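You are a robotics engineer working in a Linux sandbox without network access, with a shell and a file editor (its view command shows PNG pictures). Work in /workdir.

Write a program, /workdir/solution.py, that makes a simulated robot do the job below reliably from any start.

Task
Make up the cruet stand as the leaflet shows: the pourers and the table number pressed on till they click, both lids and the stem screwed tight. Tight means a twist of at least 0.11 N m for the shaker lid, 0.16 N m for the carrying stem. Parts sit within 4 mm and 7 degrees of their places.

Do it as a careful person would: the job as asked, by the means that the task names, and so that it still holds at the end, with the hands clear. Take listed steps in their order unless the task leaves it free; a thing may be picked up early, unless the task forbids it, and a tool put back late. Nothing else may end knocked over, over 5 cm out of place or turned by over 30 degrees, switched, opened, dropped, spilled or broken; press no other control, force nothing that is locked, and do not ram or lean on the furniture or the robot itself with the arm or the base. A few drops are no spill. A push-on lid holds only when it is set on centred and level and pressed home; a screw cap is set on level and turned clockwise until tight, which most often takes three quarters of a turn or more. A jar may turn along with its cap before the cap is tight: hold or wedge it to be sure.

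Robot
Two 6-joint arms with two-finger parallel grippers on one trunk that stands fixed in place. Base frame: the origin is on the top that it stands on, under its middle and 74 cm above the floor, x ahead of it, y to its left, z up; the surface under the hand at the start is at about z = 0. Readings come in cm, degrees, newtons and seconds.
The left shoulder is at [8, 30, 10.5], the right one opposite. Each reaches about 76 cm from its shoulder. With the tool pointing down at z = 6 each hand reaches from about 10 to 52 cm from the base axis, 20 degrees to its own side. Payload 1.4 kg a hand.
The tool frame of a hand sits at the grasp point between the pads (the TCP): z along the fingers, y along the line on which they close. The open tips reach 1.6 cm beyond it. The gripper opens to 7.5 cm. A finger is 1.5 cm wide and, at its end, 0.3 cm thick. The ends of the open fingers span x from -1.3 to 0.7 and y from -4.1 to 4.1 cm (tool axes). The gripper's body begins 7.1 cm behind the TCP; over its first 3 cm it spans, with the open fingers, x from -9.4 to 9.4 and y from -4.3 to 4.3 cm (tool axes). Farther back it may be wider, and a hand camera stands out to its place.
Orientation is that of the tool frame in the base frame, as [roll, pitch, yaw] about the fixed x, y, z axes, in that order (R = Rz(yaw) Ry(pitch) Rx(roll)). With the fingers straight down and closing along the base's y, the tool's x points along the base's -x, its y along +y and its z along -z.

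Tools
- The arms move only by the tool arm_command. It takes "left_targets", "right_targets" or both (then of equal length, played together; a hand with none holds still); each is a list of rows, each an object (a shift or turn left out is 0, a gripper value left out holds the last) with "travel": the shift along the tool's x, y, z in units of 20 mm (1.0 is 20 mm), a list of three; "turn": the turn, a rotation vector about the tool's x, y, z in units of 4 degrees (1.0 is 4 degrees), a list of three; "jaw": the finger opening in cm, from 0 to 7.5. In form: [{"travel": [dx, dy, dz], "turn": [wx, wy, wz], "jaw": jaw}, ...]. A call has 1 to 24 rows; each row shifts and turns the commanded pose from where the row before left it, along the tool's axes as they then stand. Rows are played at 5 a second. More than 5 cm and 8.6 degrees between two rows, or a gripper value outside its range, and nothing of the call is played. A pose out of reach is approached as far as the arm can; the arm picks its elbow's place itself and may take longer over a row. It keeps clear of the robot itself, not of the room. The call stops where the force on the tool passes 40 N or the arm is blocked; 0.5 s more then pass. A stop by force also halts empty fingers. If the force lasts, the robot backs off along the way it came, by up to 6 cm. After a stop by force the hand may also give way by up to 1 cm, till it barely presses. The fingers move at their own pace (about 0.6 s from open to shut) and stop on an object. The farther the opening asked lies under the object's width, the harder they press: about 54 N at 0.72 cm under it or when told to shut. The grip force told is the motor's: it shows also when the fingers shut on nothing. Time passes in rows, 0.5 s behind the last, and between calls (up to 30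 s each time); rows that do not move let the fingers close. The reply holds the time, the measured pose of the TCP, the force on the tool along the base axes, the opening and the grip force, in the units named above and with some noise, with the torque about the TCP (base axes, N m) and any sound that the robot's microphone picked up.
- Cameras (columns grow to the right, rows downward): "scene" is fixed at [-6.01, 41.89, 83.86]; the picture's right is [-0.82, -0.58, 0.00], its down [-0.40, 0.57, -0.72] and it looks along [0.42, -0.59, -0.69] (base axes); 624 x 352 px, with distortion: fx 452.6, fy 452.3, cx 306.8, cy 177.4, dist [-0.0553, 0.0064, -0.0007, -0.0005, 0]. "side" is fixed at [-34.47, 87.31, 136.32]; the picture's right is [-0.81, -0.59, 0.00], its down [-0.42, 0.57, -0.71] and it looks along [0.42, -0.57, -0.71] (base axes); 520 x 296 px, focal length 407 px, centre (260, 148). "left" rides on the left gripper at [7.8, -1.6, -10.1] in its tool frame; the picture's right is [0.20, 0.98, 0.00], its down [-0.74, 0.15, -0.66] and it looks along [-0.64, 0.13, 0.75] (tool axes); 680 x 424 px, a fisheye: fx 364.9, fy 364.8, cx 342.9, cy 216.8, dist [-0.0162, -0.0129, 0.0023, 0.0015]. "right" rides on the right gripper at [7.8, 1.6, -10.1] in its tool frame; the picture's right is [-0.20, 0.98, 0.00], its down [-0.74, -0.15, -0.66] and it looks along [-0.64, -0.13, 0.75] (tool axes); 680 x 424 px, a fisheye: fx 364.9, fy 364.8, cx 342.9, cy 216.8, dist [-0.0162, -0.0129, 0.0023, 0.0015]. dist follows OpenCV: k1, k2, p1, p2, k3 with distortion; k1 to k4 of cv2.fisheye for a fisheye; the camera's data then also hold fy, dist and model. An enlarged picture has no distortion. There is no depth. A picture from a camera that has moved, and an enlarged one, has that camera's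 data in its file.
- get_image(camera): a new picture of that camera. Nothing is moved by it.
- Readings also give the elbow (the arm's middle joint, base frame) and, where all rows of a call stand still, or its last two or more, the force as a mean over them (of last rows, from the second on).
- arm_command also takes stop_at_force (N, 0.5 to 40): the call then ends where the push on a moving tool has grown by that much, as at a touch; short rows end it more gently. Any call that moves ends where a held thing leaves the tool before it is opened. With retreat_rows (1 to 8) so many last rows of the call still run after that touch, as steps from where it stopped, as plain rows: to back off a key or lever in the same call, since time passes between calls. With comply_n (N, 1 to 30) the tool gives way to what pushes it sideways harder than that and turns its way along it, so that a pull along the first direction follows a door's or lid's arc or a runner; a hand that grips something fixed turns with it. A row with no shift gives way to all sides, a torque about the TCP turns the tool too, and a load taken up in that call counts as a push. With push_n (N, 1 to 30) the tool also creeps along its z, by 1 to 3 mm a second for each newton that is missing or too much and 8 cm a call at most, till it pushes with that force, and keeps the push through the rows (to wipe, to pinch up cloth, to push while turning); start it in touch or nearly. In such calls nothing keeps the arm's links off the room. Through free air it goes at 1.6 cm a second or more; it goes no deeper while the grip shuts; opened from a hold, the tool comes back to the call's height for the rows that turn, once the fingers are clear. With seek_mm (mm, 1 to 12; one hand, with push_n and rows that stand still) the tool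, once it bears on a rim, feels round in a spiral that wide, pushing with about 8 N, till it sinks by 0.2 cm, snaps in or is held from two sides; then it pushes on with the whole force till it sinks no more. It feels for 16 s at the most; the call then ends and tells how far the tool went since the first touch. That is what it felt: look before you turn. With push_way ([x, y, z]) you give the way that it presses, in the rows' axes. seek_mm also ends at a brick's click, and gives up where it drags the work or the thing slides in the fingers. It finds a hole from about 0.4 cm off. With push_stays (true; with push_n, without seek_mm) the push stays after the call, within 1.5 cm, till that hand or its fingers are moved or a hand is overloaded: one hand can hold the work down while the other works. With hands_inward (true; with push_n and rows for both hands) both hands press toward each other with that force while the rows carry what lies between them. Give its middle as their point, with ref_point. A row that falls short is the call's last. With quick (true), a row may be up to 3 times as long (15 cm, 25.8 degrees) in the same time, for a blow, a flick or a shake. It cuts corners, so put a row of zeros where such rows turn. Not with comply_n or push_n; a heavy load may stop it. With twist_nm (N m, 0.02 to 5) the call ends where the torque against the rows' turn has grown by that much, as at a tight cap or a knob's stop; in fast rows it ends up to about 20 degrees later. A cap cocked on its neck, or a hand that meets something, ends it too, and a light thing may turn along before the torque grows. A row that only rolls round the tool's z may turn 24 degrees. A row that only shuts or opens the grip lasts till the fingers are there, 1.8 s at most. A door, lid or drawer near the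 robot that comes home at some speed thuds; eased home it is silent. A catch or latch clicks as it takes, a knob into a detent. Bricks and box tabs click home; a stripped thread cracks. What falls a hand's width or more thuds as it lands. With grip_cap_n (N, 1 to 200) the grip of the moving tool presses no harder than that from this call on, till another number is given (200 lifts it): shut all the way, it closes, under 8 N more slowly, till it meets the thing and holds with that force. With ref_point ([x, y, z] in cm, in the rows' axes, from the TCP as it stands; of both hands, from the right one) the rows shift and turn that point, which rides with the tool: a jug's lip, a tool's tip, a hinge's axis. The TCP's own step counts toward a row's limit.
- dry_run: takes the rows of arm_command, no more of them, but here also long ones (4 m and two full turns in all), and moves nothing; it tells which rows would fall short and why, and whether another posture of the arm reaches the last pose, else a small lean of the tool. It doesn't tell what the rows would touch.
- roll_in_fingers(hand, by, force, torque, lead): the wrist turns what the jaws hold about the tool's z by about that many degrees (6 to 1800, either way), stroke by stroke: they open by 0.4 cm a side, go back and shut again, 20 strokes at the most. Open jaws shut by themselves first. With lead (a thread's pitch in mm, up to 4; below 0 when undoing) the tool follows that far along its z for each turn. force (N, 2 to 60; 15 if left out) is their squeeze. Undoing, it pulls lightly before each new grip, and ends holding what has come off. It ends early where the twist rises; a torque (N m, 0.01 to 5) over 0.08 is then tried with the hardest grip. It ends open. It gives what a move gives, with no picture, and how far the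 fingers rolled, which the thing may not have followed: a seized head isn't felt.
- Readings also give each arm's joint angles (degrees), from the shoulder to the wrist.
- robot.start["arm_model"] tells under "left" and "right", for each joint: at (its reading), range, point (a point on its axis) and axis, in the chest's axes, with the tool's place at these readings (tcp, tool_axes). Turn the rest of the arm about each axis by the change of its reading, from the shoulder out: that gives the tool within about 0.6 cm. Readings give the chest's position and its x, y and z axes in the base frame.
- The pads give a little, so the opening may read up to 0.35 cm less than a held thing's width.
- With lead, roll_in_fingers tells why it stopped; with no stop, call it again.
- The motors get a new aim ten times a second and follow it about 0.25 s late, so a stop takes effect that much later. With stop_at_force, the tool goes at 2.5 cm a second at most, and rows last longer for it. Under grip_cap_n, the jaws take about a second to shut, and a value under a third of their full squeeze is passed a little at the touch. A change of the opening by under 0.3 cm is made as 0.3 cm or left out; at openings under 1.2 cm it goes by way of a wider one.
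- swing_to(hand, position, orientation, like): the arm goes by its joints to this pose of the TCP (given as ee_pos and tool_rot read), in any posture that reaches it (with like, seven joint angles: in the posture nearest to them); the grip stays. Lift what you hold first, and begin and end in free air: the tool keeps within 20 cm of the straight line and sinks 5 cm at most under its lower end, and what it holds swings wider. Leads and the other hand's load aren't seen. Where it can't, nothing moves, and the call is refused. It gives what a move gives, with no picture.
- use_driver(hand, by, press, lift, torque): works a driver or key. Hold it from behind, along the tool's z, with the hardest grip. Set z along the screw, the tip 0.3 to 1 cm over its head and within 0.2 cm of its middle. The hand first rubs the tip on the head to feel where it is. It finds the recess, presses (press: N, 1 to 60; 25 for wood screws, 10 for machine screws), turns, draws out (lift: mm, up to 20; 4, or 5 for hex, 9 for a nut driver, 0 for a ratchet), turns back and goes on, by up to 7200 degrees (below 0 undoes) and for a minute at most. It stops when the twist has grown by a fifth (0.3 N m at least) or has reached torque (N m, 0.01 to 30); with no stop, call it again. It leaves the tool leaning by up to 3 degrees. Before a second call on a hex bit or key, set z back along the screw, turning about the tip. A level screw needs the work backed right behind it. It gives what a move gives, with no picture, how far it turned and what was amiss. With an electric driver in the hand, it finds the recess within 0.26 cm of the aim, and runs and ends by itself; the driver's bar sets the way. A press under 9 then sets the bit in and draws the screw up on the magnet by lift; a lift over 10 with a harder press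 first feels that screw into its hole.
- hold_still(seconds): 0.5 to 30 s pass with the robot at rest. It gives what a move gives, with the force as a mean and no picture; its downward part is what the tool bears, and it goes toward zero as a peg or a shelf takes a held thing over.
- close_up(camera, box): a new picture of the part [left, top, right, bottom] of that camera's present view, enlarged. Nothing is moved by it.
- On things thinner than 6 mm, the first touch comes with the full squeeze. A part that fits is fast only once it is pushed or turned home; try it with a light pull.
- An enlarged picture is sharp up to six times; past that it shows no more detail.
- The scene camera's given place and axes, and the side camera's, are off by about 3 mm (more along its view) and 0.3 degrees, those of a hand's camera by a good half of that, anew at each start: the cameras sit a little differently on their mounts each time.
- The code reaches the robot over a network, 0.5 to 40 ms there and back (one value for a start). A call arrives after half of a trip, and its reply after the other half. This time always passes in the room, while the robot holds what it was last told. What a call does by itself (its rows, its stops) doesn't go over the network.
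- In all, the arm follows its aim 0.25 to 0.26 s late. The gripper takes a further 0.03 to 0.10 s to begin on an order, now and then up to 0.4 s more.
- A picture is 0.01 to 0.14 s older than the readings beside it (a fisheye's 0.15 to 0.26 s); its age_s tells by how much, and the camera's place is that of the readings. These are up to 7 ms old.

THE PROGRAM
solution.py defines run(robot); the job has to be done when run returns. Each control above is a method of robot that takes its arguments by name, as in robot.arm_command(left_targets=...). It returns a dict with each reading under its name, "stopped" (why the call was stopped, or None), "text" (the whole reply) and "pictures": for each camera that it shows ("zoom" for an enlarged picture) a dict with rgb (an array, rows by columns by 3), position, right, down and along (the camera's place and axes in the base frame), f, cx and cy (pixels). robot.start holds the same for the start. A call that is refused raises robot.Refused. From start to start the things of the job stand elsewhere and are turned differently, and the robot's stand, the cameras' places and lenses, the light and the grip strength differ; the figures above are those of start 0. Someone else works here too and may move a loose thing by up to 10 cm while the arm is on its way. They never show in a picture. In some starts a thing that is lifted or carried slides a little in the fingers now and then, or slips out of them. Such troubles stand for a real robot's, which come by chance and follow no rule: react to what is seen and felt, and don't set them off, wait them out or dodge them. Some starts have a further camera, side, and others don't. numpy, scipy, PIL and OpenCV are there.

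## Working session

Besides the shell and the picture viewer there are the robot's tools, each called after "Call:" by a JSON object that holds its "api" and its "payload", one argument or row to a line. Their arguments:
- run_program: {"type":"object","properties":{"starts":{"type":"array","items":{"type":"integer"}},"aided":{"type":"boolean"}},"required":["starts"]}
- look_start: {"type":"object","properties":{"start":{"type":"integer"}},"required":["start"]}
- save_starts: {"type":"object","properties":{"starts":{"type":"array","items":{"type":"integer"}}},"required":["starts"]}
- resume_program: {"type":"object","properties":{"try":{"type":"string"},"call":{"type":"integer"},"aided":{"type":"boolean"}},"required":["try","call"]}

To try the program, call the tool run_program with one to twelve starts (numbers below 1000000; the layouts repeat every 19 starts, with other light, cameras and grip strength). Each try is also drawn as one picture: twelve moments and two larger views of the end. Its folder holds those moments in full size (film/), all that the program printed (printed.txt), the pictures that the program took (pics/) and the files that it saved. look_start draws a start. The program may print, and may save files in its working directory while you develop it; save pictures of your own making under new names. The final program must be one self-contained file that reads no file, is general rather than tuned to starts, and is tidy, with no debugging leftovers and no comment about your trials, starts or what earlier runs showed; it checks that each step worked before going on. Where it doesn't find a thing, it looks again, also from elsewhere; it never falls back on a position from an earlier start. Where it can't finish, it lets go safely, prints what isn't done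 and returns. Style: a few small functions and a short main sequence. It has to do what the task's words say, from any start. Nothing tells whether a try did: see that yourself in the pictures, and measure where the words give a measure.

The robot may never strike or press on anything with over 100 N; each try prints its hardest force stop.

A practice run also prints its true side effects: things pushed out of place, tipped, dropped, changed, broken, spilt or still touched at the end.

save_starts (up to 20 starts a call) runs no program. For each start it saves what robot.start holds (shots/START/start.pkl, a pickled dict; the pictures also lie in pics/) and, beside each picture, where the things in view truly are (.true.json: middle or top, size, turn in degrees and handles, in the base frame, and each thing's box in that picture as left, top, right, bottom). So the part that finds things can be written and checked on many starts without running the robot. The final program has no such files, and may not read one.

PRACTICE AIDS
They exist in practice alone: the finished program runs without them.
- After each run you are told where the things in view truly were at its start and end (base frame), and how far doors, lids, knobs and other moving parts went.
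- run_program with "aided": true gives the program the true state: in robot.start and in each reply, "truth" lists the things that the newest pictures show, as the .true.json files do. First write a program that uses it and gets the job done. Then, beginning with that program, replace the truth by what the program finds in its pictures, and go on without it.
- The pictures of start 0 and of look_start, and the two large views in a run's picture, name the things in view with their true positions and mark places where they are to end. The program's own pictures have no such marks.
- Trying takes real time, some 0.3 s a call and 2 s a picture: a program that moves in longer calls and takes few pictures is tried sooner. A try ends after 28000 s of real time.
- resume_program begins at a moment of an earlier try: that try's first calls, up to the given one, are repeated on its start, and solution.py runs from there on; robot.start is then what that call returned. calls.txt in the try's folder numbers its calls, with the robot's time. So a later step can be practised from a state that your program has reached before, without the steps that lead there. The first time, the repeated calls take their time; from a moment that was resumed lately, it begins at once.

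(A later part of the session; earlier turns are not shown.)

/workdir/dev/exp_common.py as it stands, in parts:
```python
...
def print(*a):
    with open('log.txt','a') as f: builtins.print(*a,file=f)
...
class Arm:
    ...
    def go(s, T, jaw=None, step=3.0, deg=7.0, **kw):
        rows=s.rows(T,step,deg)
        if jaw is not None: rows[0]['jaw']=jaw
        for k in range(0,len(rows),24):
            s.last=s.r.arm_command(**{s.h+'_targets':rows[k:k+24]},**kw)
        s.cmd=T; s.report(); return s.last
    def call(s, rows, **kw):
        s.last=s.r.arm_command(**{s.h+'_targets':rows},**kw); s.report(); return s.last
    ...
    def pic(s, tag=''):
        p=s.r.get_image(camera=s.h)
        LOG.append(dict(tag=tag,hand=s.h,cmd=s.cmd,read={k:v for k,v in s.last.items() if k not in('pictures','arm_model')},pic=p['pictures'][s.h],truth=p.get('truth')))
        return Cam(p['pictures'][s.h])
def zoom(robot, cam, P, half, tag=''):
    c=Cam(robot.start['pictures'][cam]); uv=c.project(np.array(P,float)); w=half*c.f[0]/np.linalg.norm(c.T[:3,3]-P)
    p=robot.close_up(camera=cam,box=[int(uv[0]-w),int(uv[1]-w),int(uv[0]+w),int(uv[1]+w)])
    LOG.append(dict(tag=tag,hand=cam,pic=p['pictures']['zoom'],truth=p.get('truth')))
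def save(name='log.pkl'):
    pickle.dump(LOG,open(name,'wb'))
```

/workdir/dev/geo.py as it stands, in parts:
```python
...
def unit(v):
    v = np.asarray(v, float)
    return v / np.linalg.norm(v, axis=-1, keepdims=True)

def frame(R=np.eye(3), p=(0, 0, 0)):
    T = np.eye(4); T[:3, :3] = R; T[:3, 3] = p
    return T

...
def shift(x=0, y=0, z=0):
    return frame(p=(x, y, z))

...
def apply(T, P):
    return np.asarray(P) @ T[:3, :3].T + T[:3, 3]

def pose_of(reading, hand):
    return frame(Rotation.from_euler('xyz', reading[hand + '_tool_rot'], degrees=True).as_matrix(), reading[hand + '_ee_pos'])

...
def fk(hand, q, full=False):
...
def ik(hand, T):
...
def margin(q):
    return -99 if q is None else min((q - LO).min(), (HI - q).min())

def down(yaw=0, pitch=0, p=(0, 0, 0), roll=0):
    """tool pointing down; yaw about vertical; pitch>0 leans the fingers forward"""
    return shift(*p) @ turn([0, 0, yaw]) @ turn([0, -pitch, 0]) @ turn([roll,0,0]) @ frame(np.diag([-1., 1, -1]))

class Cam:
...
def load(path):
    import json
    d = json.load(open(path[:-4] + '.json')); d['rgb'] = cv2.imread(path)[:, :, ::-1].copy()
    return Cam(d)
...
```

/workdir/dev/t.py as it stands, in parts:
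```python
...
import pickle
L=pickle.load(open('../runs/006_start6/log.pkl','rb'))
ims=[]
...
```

View /tmp/m.png

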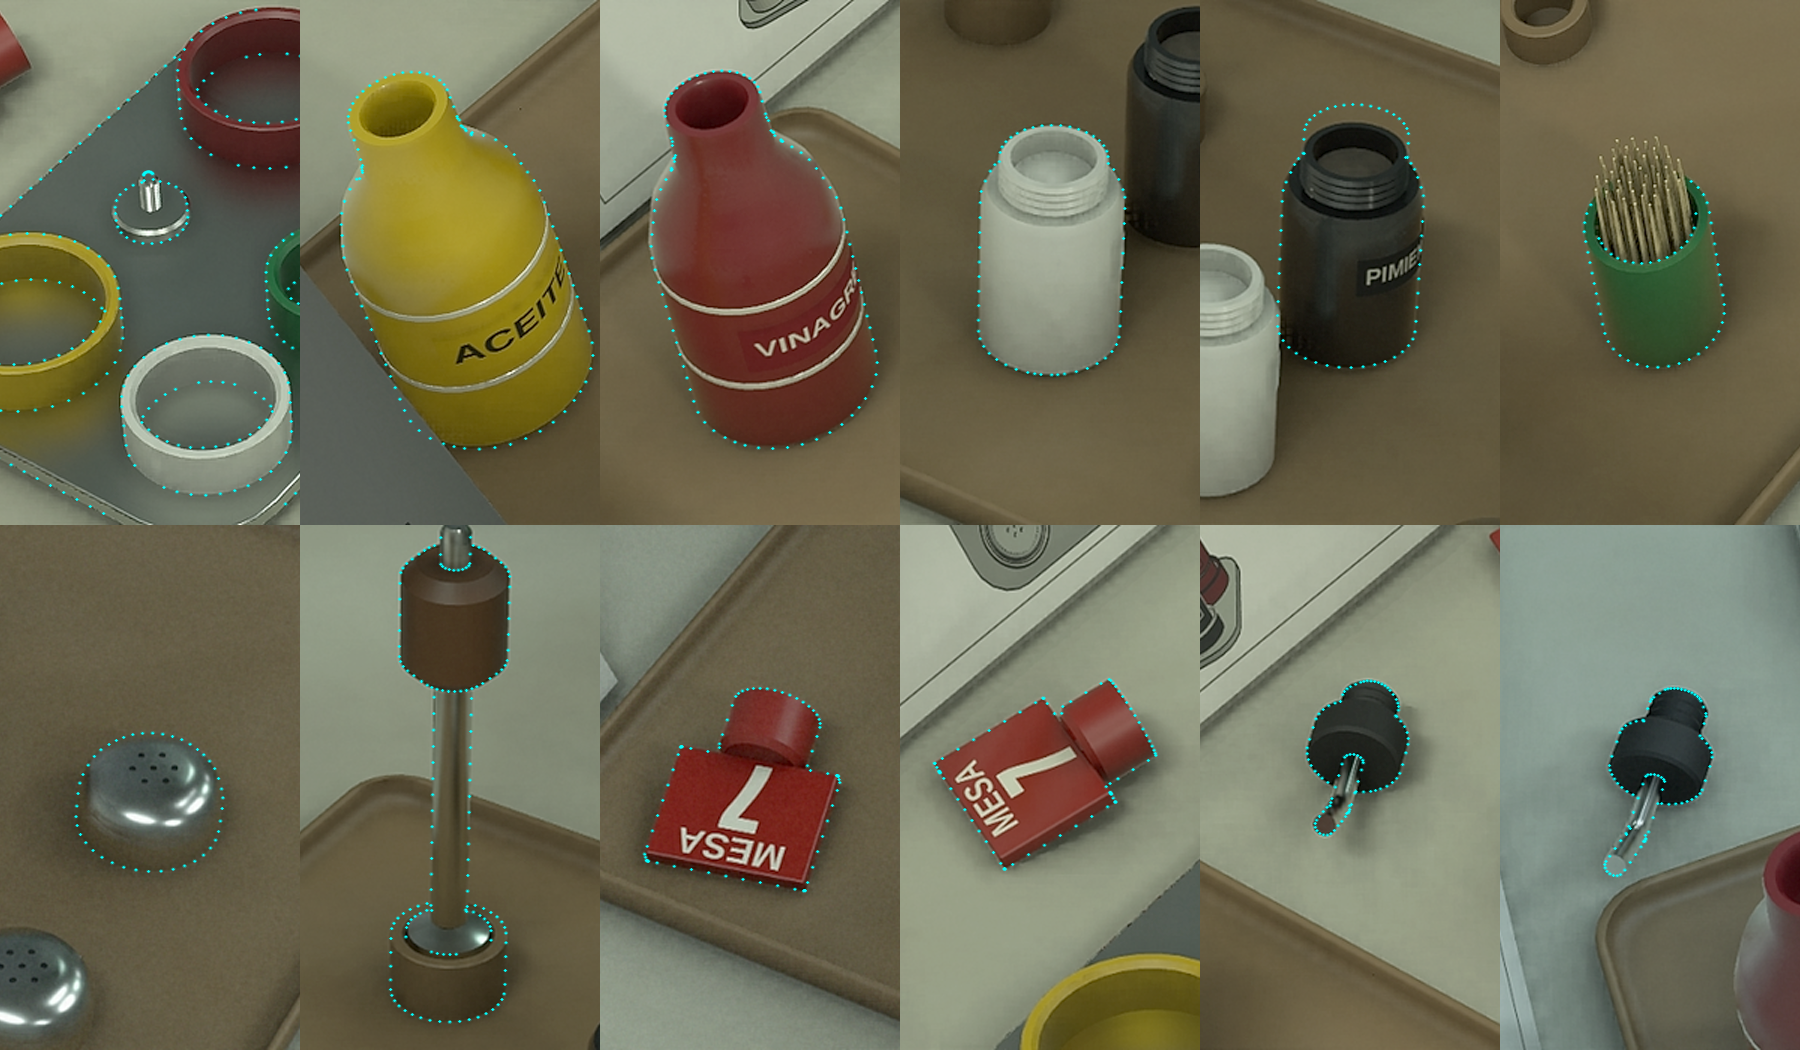

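```bash
cd /workdir/dev; python3 - <<'E'
s=open('exp_common.py').read()
s=s.replace("box=[int(uv[0]-w),int(uv[1]-w),int(uv[0]+w),int(uv[1]+w)]","box=np.clip([uv[0]-w,uv[1]-w,uv[0]+w,uv[1]+w],0,[624,352,624,352]).astype(int).tolist()")
open('exp_common.py','w').write(s)
E
cat > e3.py <<'E'
def run(robot):
    L=Arm(robot,'right'); c=Cam(robot.start['pictures']['scene'])
    L.go(down(0,30,(30,-35,22)))
    for axis,jaw in ((1,7.5),(0,7.5),(0,2.5),(2,7.5)):
        best=None
        for P in ([38,-20,22.],[30,-12,22.],[44,-25,24],[30,-5,24]):
          P=np.array(P); v=unit(P-c.T[:3,3])
          for sg in (1,-1):
            for a in range(0,360,10):
                e1=unit(np.cross(v,[0,0,1])); e2=np.cross(v,e1); u=np.cos(np.radians(a))*e1+np.sin(np.radians(a))*e2
                R=np.zeros((3,3)); R[:,axis]=sg*v; R[:,(axis+1)%3]=u; R[:,(axis+2)%3]=np.cross(sg*v,u)
                T=frame(R,P); m=margin(ik('right',T))
                if best is None or m>best[0]: best=(m,T)
        print(axis,best[0]); T=best[1]
        if best[0]<2: continue
        L.go(T,jaw); L.call([{}]*4); L.pic()
        zoom(robot,'scene',apply(T,[-1.5,0,-5]),9,dict(axis=axis,T=pose_of(L.last,'right')))
        zoom(robot,'scene',apply(T,[-3,0,-12]),18,dict(axis=axis,T=pose_of(L.last,'right')))
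        L.go(down(0,30,(32,-25,22)))
    L.go(down(0,30,(22,-50,18))); L.go(down(0,0,(16,-56,8)))
    R=Arm(robot,'left'); R.go(down(0,10,(30,28,8)))
    for jaw in (7.5,5,2.5,0.):
        for A in (L,R):
            A.call([{'jaw':jaw}]+[{}]*4); A.pic('jaw')
    save()
E
cat geo.py exp_common.py e3.py > ../solution.py
```

```text
(no output)
```

Call:
{"api": "run_program", "payload": {
  "starts": [6],
  "aided": true
}}

```text
start 6: the program ran to its end; ended at 57 s after 44 calls; force stops 0; side effects: none; picture: runs/007_start6/film.png
truly, at the start (base frame, cm): cruet stand base middle [38.0, -22.5, 1.3], turned -90.0 degrees; small oil cruet middle [47.0, 10.0, 5.7], turned -90.0 degrees; small vinegar cruet middle [47.0, -1.0, 5.7], turned -90.0 degrees; glazed salt shaker middle [37.5, -43.0, 3.4], turned -90.0 degrees; glazed pepper shaker middle [37.5, -51.0, 3.4], turned -90.0 degrees; toothpick holder middle [28.0, 4.5, 3.7], turned -90.0 degrees; cruet pourer middle [37.0, 10.0, 3.3], turned -90.0 degrees; cruet pourer middle [37.0, -1.0, 3.3], turned -90.0 degrees; shaker lid middle [28.5, -43.0, 1.4], turned -90.0 degrees; shaker lid middle [28.5, -51.0, 1.4], turned -90.0 degrees; carrying stem middle [47.0, -56.0, 7.6], turned -90.0 degrees; table number middle [49.0, -41.0, 1.3], turned -166.0 degrees; cruet tray middle [38.0, -50.0, 1.1], turned -90.0 degrees; cruet tray middle [38.0, 5.0, 0.9], turned -90.0 degrees; salad spinner basket middle [35.0, -100.5, 16.9], turned to -0.0 degrees (shut 0.0, open 360.0); salad spinner middle [35.9, -100.5, 18.7], turned -90.0 degrees
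truly, at the end (base frame, cm): cruet stand base middle [38.0, -22.5, 1.3], turned -90.0 degrees; small oil cruet middle [47.0, 10.0, 5.7], turned -90.0 degrees; small vinegar cruet middle [47.0, -1.0, 5.7], turned -90.0 degrees; glazed salt shaker middle [37.5, -43.0, 3.4], turned -90.0 degrees; glazed pepper shaker middle [37.5, -51.0, 3.4], turned -90.0 degrees; toothpick holder middle [28.0, 4.5, 3.7], turned -90.0 degrees; cruet pourer middle [37.0, 10.0, 3.3], turned -90.0 degrees; cruet pourer middle [37.0, -1.0, 3.3], turned -90.0 degrees; shaker lid middle [28.5, -43.0, 1.4], turned -90.0 degrees; shaker lid middle [28.5, -51.0, 1.4], turned -90.0 degrees; carrying stem middle [47.0, -56.0, 7.6], turned -90.0 degrees; table number middle [49.0, -41.0, 1.3], turned -166.0 degrees; cruet tray middle [38.0, -50.0, 1.1], turned -90.0 degrees; cruet tray middle [38.0, 5.0, 0.9], turned -90.0 degrees
truly, parts that move: salad spinner basket turns from 0 (shut) to 360 (open) degrees: -0 at the start, -0 to -0 on the way, -0 at the end
```

```bash
cd /workdir/dev; grep -v '^t' ../runs/007_start6/log.txt | head -20; sed -i 's/006_start6/007_start6/' t.py; python3 t.py
```

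```text
1 45.39684136976996
0 52.281240176037
0 52.281240176037
2 13.398093887419094
8
```

View /tmp/m.png

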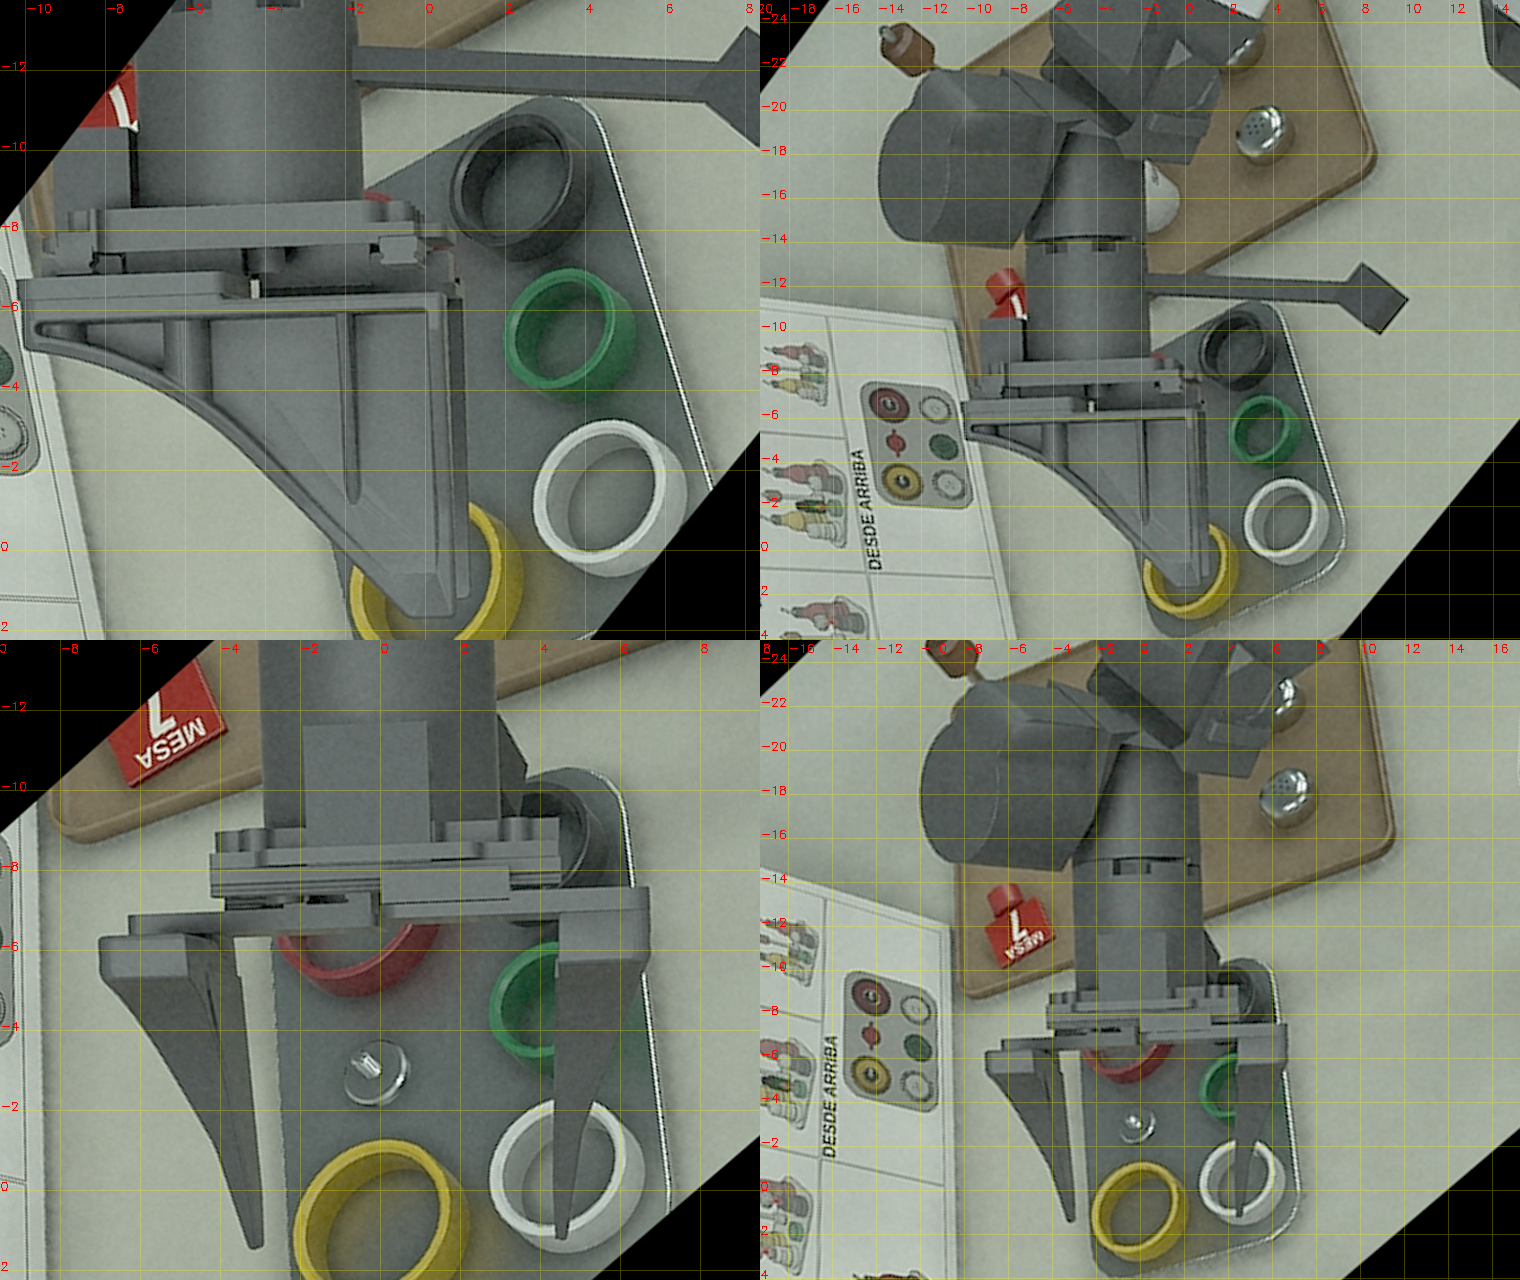

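View /tmp/m2.png

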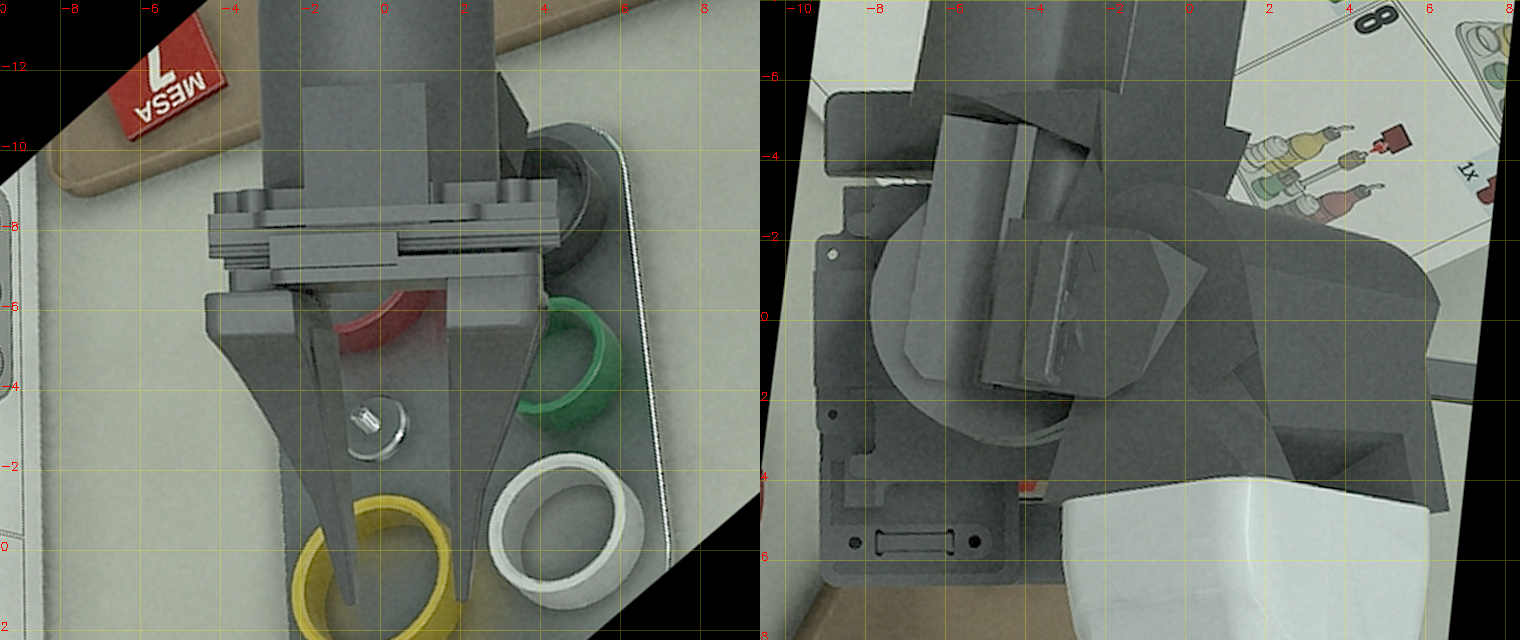

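```bash
cd /workdir/dev
cat > e4.py <<'E'
def run(robot):
    A=Arm(robot,'right'); rec=[]
    A.go(down(0,20,(24,-20,12)),0)
    def note(tag): rec.append((tag,A.cmd.copy(),{k:v for k,v in A.last.items() if k.startswith('right')}))
    for yaw,lean in ((0,0),(30,40),(90,-20)):
        T=down(yaw,lean,(27,-8-0*yaw,4)) if False else down(yaw,lean,(26,-18,4))
        A.go(shift(0,0,5)@T); A.go(T)
        for k in range(16):
            A.go(shift(0,0,-.5)@A.cmd); note((yaw,lean))
            if A.last['right_force'][2]>22 or A.last['stopped']: break
        A.go(T); A.go(shift(0,0,5)@T)
    T=down(0,20,(26,-18,4)); A.go(T)
    d=(T[:3,:3].T@[0,0,-1])
    print('touch'); A.call([{'travel':(d*.25).tolist()}]*10,stop_at_force=4); print(A.last['text'][-900:])
    print('zero'); A.call([{}]*2)
    print('push'); A.call([{}]*15,push_n=15,push_way=d.tolist()); print(A.last['text'][-900:])
    print('zero'); A.call([{}]*2)
    print('up'); A.call([{'travel':(-d*.5).tolist()}]*4)
    pickle.dump(rec,open('rec.pkl','wb'))
E
cat geo.py exp_common.py e4.py > ../solution.py
```

```text
(no output)
```

Call:
{"api": "run_program", "payload": {
  "starts": [6],
  "aided": true
}}

```text
start 6: the program ran to its end; ended at 51 s after 48 calls; force stops 0; side effects: none; picture: runs/008_start6/film.png
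truly, at the start (base frame, cm): cruet stand base middle [38.0, -22.5, 1.3], turned -90.0 degrees; small oil cruet middle [47.0, 10.0, 5.7], turned -90.0 degrees; small vinegar cruet middle [47.0, -1.0, 5.7], turned -90.0 degrees; glazed salt shaker middle [37.5, -43.0, 3.4], turned -90.0 degrees; glazed pepper shaker middle [37.5, -51.0, 3.4], turned -90.0 degrees; toothpick holder middle [28.0, 4.5, 3.7], turned -90.0 degrees; cruet pourer middle [37.0, 10.0, 3.3], turned -90.0 degrees; cruet pourer middle [37.0, -1.0, 3.3], turned -90.0 degrees; shaker lid middle [28.5, -43.0, 1.4], turned -90.0 degrees; shaker lid middle [28.5, -51.0, 1.4], turned -90.0 degrees; carrying stem middle [47.0, -56.0, 7.6], turned -90.0 degrees; table number middle [49.0, -41.0, 1.3], turned -166.0 degrees; cruet tray middle [38.0, -50.0, 1.1], turned -90.0 degrees; cruet tray middle [38.0, 5.0, 0.9], turned -90.0 degrees; salad spinner basket middle [35.0, -100.5, 16.9], turned to -0.0 degrees (shut 0.0, open 360.0); salad spinner middle [35.9, -100.5, 18.7], turned -90.0 degrees
truly, at the end (base frame, cm): cruet stand base middle [38.0, -22.5, 1.3], turned -90.0 degrees; small oil cruet middle [47.0, 10.0, 5.7], turned -90.0 degrees; small vinegar cruet middle [47.0, -1.0, 5.7], turned -90.0 degrees; glazed salt shaker middle [37.5, -43.0, 3.4], turned -90.0 degrees; glazed pepper shaker middle [37.5, -51.0, 3.4], turned -90.0 degrees; toothpick holder middle [28.0, 4.5, 3.7], turned -90.0 degrees; cruet pourer middle [37.0, 10.0, 3.3], turned -90.0 degrees; cruet pourer middle [37.0, -1.0, 3.3], turned -90.0 degrees; shaker lid middle [28.5, -43.0, 1.4], turned -90.0 degrees; shaker lid middle [28.5, -51.0, 1.4], turned -90.0 degrees; carrying stem middle [47.0, -56.0, 7.6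], turned -90.0 degrees; table number middle [49.0, -41.0, 1.3], turned -166.0 degrees; cruet tray middle [38.0, 5.0, 0.9], turned -90.0 degrees; cruet tray middle [38.0, -50.0, 1.1], turned -90.0 degrees; leaflet middle [64.5, -22.5, 13.3], turned -90.0 degrees
truly, parts that move: salad spinner basket turns from 0 (shut) to 360 (open) degrees: -0 at the start, -0 to -0 on the way, -0 at the end
```

```bash
cd /workdir/dev; sed -n '/^touch/,$p' ../runs/008_start6/log.txt | grep -v "^left\|^chest\|^right_" | cut -c1-400; cat > t.py <<'E'
exec(open('geo.py').read())
import pickle
def jac(h,q):
    T,ax=fk(h,q,True)
    return np.array([np.r_[a,np.cross(a,T[:3,3]-p)/100] for p,a,_ in ax]).T
for tag,cmd,r in pickle.load(open('../runs/008_start6/rec.pkl','rb')):
    M=pose_of(r,'right'); q=ik('right',M); tau=jac('right',q).T@np.r_[r['right_moment'],r['right_force']]
    print(tag,'%.1f'%cmd[2,3],M[:3,3],'dq',(q-ik('right',cmd)).round(1),'tau',tau.round(2),'F',r['right_force'])
E
python3 t.py
```

```text
touch
t 44.5 r pos [ 25.76 -18.     2.14] dpos [-0.24  0.   -1.86] drot [0.09 0.1  0.33] F [-0.8, 0.1, 0.3] M [-0.01, 0.03, 0.0] jaw 0.0 42.9 {'stopped': "stopped in row 6 (right hand): the force on the tool changed by as much as was asked; the commanded pose now lies on the row's line, as far along as the tool got", 'stopped in row 6 (right hand)': "the force on the tool changed by as much as was asked
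time: 44.5
right joints allow a turn about the tool's z of: [90.0, -160.0]
stopped in row 6 (right hand): the force on the tool changed by as much as was asked; the commanded pose now lies on the row's line, as far along as the tool got
zero
t 45.4 r pos [ 25.76 -18.     2.14] dpos [-0.24  0.   -1.86] drot [0.09 0.1  0.33] F [-0.7, -0.5, 0.3] M [0.01, 0.03, -0.01] jaw 0.0 42.6 {}
push
t 48.9 r pos [ 25.78 -17.98   2.04] dpos [-0.22  0.02 -1.96] drot [0.09 0.1  0.53] F [-1.3, -0.8, 14.9] M [-0.1, 0.21, 0.0] jaw 0.0 42.4 {}
time: 48.9
right joints allow a turn about the tool's z of: [90.0, -160.0]
zero
t 49.9 r pos [ 25.78 -17.98   2.04] dpos [-0.22  0.02 -1.96] drot [0.09 0.1  0.53] F [-2.7, -1.8, 15.9] M [-0.05, 0.19, 0.01] jaw 0.0 42.9 {}
up
t 51.2 r pos [ 25.8  -18.     4.36] dpos [-0.2   0.    0.36] drot [-0.1   0.3   0.47] F [0.7, -0.2, -0.8] M [0.02, -0.02, 0.02] jaw 0.0 42.6 {}
(0, 0) 3.5 [ 25.81 -17.99   3.64] dq [ 0.3 -0.6  0.3  0.2  0.2  0.2] tau [-0.24 -0.34 -0.22  0.26  0.12 -0.05] F [0.2, -1.1, 2.2]
(0, 0) 3.0 [ 25.85 -17.91   3.13] dq [ 0.4 -0.4  0.1  0.2  0.2  0.2] tau [-0.09 -0.28 -0.02  0.36  0.   -0.01] F [-0.6, -0.7, 2.0]
(0, 0) 2.5 [ 25.97 -18.     2.58] dq [ 0.1 -0.3  0.1  0.1  0.2  0.1] tau [-0.06 -0.04  0.01  0.09  0.02  0.02] F [-0.1, -0.2, 0.4]
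(0, 0) 2.0 [ 25.96 -17.98   2.1 ] dq [ 0.3 -0.2 -0.   0.2  0.3  0.2] tau [-0.18 -0.24 -0.46 -0.13  0.09  0.  ] F [1.1, -0.2, 1.0]
(0, 0) 1.5 [ 26.04 -17.96   1.58] dq [ 0.1 -0.1 -0.1  0.1  0.2  0.1] tau [ 0.33 -0.6   0.09  0.63 -0.27  0.  ] F [-2.6, 0.1, 3.5]
(0, 0) 1.0 [ 26.04 -17.96   1.55] dq [ 0.2 -0.6 -0.8  1.2  0.2  0.1] tau [ 0.2  -1.2  -0.99  0.25 -0.18  0.02] F [-0.6, 0.6, 5.6]
(0, 0) 0.5 [ 25.99 -17.84   1.54] dq [ 0.4 -1.1 -1.4  2.4  0.2  0.2] tau [ 0.03 -2.42 -2.54  0.08 -0.16  0.  ] F [1.3, 0.8, 10.8]
(0, 0) 0.0 [ 26.03 -17.89   1.51] dq [ 0.3 -1.6 -2.1  3.6  0.2  0.2] tau [-0.17 -2.98 -2.58  0.52 -0.06 -0.02] F [0.2, -0.7, 13.8]
(0, 0) -0.5 [ 26.02 -17.91   1.45] dq [ 0.3 -2.2 -2.6  4.7  0.2  0.2] tau [ 0.02 -3.65 -3.27  0.55 -0.26  0.04] F [0.1, 0.3, 16.8]
(0, 0) -1.0 [ 26.06 -17.98   1.43] dq [ 0.  -2.8 -3.2  5.9  0.   0. ] tau [-0.01 -4.21 -3.54  0.91 -0.25  0.02] F [-0.5, -0.2, 20.0]
(0, 0) -1.5 [ 26.   -17.96   1.36] dq [ 0.1 -3.4 -3.6  6.9  0.   0. ] tau [-0.02 -5.48 -5.46  0.38 -0.36  0.06] F [2.1, 1.2, 24.7]
(30, 40) 3.5 [ 25.91 -17.92   3.61] dq [ 0.5 -0.  -0.4  0.6  0.3  0.3] tau [-0.11 -0.42 -0.96 -0.4   0.09 -0.08] F [1.3, 0.0, 2.0]
(30, 40) 3.0 [ 25.95 -18.03   3.1 ] dq [ 0.1 -0.1 -0.3  0.6  0.2  0.1] tau [ 0.13 -0.17 -0.    0.2  -0.08  0.05] F [-1.8, -0.3, 1.4]
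(30, 40) 2.5 [ 25.95 -17.97   2.65] dq [ 0.3 -0.1 -0.4  0.7  0.3  0.2] tau [ 0.11 -0.11 -0.04  0.11 -0.05 -0.  ] F [-1.1, -0.1, 1.0]
(30, 40) 2.0 [ 25.96 -17.91   2.58] dq [ 0.5 -0.6 -1.2  2.   0.4  0.2] tau [-0.28 -1.44 -2.22 -0.42  0.18 -0.05] F [-0.9, -2.1, 8.3]
(30, 40) 1.5 [ 25.96 -17.96   2.56] dq [ 0.3 -1.6 -1.9  3.5  0.3  0.2] tau [ 0.12 -2.36 -2.6   0.21 -0.05  0.03] F [-7.9, -4.0, 15.2]
(30, 40) 1.0 [ 25.86 -17.99   2.33] dq [ 0.3 -2.1 -2.6  5.   0.3  0.2] tau [ 0.02 -3.51 -3.87  0.28  0.02  0.01] F [-11.2, -6.5, 22.6]
(90, -20) 3.5 [ 25.86 -17.86   3.55] dq [ 0.2 -0.3  0.1 -0.  -0.3  0.4] tau [ 0.12 -0.11  0.08  0.18 -0.11  0.04] F [-0.9, 0.1, 0.7]
(90, -20) 3.0 [ 25.87 -17.9    3.03] dq [ 0.2 -0.3  0.2 -0.1 -0.3  0.3] tau [ 0.09 -0.41 -0.2   0.32 -0.01  0.08] F [-0.7, 0.4, 2.4]
(90, -20) 2.5 [ 25.86 -17.8    2.58] dq [ 0.3 -0.3 -0.   0.  -0.3  0.4] tau [ 0.   -0.19 -0.1   0.16  0.06 -0.02] F [0.0, 0.0, 1.2]
(90, -20) 2.0 [ 25.81 -17.9    2.16] dq [ 0.2 -0.5  0.1  0.2 -0.4  0.3] tau [-0.07 -0.03  0.08  0.13  0.04 -0.02] F [0.0, -0.4, 0.4]
(90, -20) 1.5 [ 25.82 -17.87   1.57] dq [ 0.3 -0.4  0.1  0.  -0.4  0.3] tau [ 0.14 -0.05 -0.14 -0.07 -0.12  0.02] F [-0.2, 0.7, 0.1]
(90, -20) 1.0 [ 25.85 -17.86   1.48] dq [ 0.3 -0.8 -0.3  0.9 -0.3  0.2] tau [ 0.03 -1.14 -1.11  0.1   0.26 -0.03] F [1.0, 0.9, 4.8]
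(90, -20) 0.5 [ 25.88 -17.85   1.44] dq [ 0.3 -1.5 -0.7  1.8 -0.2  0.2] tau [ 0.25 -1.56 -1.26  0.4   0.26 -0.04] F [0.1, 1.2, 7.1]
(90, -20) 0.0 [ 25.93 -17.82   1.38] dq [ 0.3 -1.9 -1.3  2.8 -0.1  0.3] tau [ 0.34 -2.44 -1.76  0.84  0.4   0.03] F [-0.5, 1.6, 11.5]
(90, -20) -0.5 [ 25.93 -17.8    1.34] dq [ 0.4 -2.5 -1.7  3.8 -0.   0.3] tau [ 0.89 -3.01 -2.42  0.76  0.23  0.04] F [-1.3, 3.7, 13.6]
(90, -20) -1.0 [ 25.91 -17.78   1.31] dq [ 0.8 -3.  -2.   4.8  0.5  0.4] tau [ 0.97 -3.57 -3.01  0.88  0.43 -0.01] F [-0.7, 4.5, 16.3]
(90, -20) -1.5 [ 25.89 -17.76   1.27] dq [ 1.2 -3.5 -2.4  5.9  0.9  0.7] tau [ 1.26 -4.16 -3.35  1.08  0.38  0.09] F [-1.9, 5.4, 18.9]
(90, -20) -2.0 [ 25.87 -17.8    1.23] dq [ 1.2 -4.1 -2.8  7.   1.1  0.7] tau [ 1.95 -5.32 -4.41  1.3   0.32  0.1 ] F [-3.0, 8.1, 24.1]
```

```bash
cd /workdir; ls; ls dev; wc -l dev/*.py; cat dev/geo.py
```

```text
dev
mont.py
pics
runs
shots
solution.py
start0
e1.py
e2.py
e3.py
e4.py
err.pkl
exp_common.py
fit.py
geo.py
geofit.py
kin0.py
mesh.py
shapes0.py
t.py
t2.py
   13 dev/e1.py
    5 dev/e2.py
   25 dev/e3.py
   19 dev/e4.py
   36 dev/exp_common.py
   64 dev/fit.py
  110 dev/geo.py
   52 dev/geofit.py
   17 dev/kin0.py
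  102 dev/mesh.py
   33 dev/shapes0.py
    8 dev/t.py
   30 dev/t2.py
  514 total
import numpy as np, cv2
from scipy.spatial.transform import Rotation
from scipy.optimize import least_squares

def unit(v):
    v = np.asarray(v, float)
    return v / np.linalg.norm(v, axis=-1, keepdims=True)

def frame(R=np.eye(3), p=(0, 0, 0)):
    T = np.eye(4); T[:3, :3] = R; T[:3, 3] = p
    return T

def turn(vec_deg, p=(0, 0, 0)):
    return frame(Rotation.from_rotvec(np.radians(vec_deg)).as_matrix(), p)

def shift(x=0, y=0, z=0):
    return frame(p=(x, y, z))

def rotvec(T):
    return np.degrees(Rotation.from_matrix(T[:3, :3]).as_rotvec())

inv = np.linalg.inv
def apply(T, P):
    return np.asarray(P) @ T[:3, :3].T + T[:3, 3]

def pose_of(reading, hand):
    return frame(Rotation.from_euler('xyz', reading[hand + '_tool_rot'], degrees=True).as_matrix(), reading[hand + '_ee_pos'])

def joints_of(reading, hand):
    return np.delete(reading[hand + '_joint angles'], 2)

LO = np.array([-148, -88, 2, -88, 2, -118.]); HI = np.array([173, 118, 175, 88, 178, 118.])
SIDE = {'left': 1, 'right': -1}
def chain(hand):
    s = SIDE[hand]
    P = np.array([[6, 0, -4.09], [8, 0, 0], [8, 0, 26.4], [32.5, 0, 32.4], [39.9, 0, 32.4], [39.9, 0, 32.4]]) + [0, 30 * s, 10.5]
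    A = np.array([[0, 0, -s], [0, 1, 0], [0, 1, 0], [0, 1, 0], [0, 0, s], [-s, 0, 0]], float)
    T = frame(np.array([[0, 0, 1], [0, 1, 0], [-1, 0, 0]]), [56.53, 30 * s, 38.5])
    return P, A, T
Q0 = np.array([0, 0, 90, 0, 90, 0.])
def fk(hand, q, full=False):
    P, A, T0 = chain(hand)
    T = np.eye(4); out = []
    for p, a, d in zip(P, A, np.asarray(q) - Q0):
        J = turn(a * d); J[:3, 3] = p - J[:3, :3] @ p
        T = T @ J
        out.append((apply(T, p), T[:3, :3] @ a, T))
    return (T @ T0, out) if full else T @ T0

def ik(hand, T):
    s = SIDE[hand]
    W = apply(T, [-4.4, 0, -16.63]) - [6, 30 * s, 10.5]
    az = np.arctan2(W[1], W[0])
    e = np.array([np.cos(az), np.sin(az), 0]); n = np.array([-e[1], e[0], 0])
    d = T[:3, 2]
    side = np.arcsin(np.clip(d @ n, -1, 1)); pitch = np.arctan2(-d[2], d @ e)
    r = W @ e - 2 - 7.4 * np.cos(pitch); z = W[2] + 7.4 * np.sin(pitch)
    a, b = 26.4, np.hypot(24.5, 6); D = np.hypot(r, z)
    if D > a + b or D < 5: return None
    up = np.arctan2(z, r) + np.arccos((a * a + D * D - b * b) / (2 * a * D))
    q2 = 90 - np.degrees(up)
    fore = np.degrees(np.arctan2(z - a * np.sin(up), r - a * np.cos(up)) - np.arctan2(6, 24.5))
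    q3 = 90 - fore - q2
    q4 = np.degrees(pitch) + fore
    ax5 = np.sin(pitch) * e + np.cos(pitch) * np.array([0, 0, 1.])
    x0 = -ax5; y0 = np.cross(d, x0)
    roll = np.degrees(np.arctan2(T[:3, 0] @ y0, T[:3, 0] @ x0))
    return np.array([-s * np.degrees(az), q2, q3, q4, 90 + s * np.degrees(side), -s * roll])

def margin(q):
    return -99 if q is None else min((q - LO).min(), (HI - q).min())

def down(yaw=0, pitch=0, p=(0, 0, 0), roll=0):
    """tool pointing down; yaw about vertical; pitch>0 leans the fingers forward"""
    return shift(*p) @ turn([0, 0, yaw]) @ turn([0, -pitch, 0]) @ turn([roll,0,0]) @ frame(np.diag([-1., 1, -1]))

class Cam:
    def __init__(s, d):
        s.rgb = d.get('rgb'); s.f = np.array([d['f'], d.get('fy', d['f'])]); s.c = np.array([d['cx'], d['cy']])
        s.dist = np.array(d.get('dist', [])); s.model = d.get('model')
        R = np.array([d['right'], d['down'], d['along']], float).T
        u, _, vt = np.linalg.svd(R)
        s.T = frame(u @ vt, d['position'])
    def project(s, P, T=None):
        return s.local(apply(inv(s.T if T is None else T), P))
    def local(s, Q):
        if s.model == 'fisheye':
            r = np.hypot(Q[..., 0], Q[..., 1]) + 1e-9; th = np.arctan2(r, Q[..., 2]); k = s.dist; t2 = th * th
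            xy = Q[..., :2] * (th * (1 + t2 * (k[0] + t2 * (k[1] + t2 * (k[2] + t2 * k[3])))) / r)[..., None]
        else:
            xy = Q[..., :2] / np.maximum(Q[..., 2:], 1e-3)
            if s.model == 'radial':
                k1, k2, p1, p2, k3 = s.dist; x, y = xy[..., 0], xy[..., 1]; r2 = x * x + y * y
                g = 1 + r2 * (k1 + r2 * (k2 + r2 * k3))
                xy = np.stack([x * g + 2 * p1 * x * y + p2 * (r2 + 2 * x * x), y * g + p1 * (r2 + 2 * y * y) + 2 * p2 * x * y], -1)
        return xy * s.f + s.c
    def ray(s, uv):
        uv = np.asarray(uv, float).reshape(-1, 1, 2); K = np.array([[s.f[0], 0, s.c[0]], [0, s.f[1], s.c[1]], [0, 0, 1]])
        if s.model == 'fisheye': xy = cv2.fisheye.undistortPoints(uv, K, s.dist)
        else: xy = cv2.undistortPoints(uv, K, s.dist if s.model else None)
        return unit(np.c_[xy.reshape(-1, 2), np.ones(len(xy))])
    def onplane(s, uv, z):
        d = s.ray(uv) @ s.T[:3, :3].T; o = s.T[:3, 3]
        return o + d * ((z - o[2]) / d[:, 2])[:, None]

def load(path):
    import json
    d = json.load(open(path[:-4] + '.json')); d['rgb'] = cv2.imread(path)[:, :, ::-1].copy()
    return Cam(d)
np.set_printoptions(precision=2, suppress=True, linewidth=160)
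```

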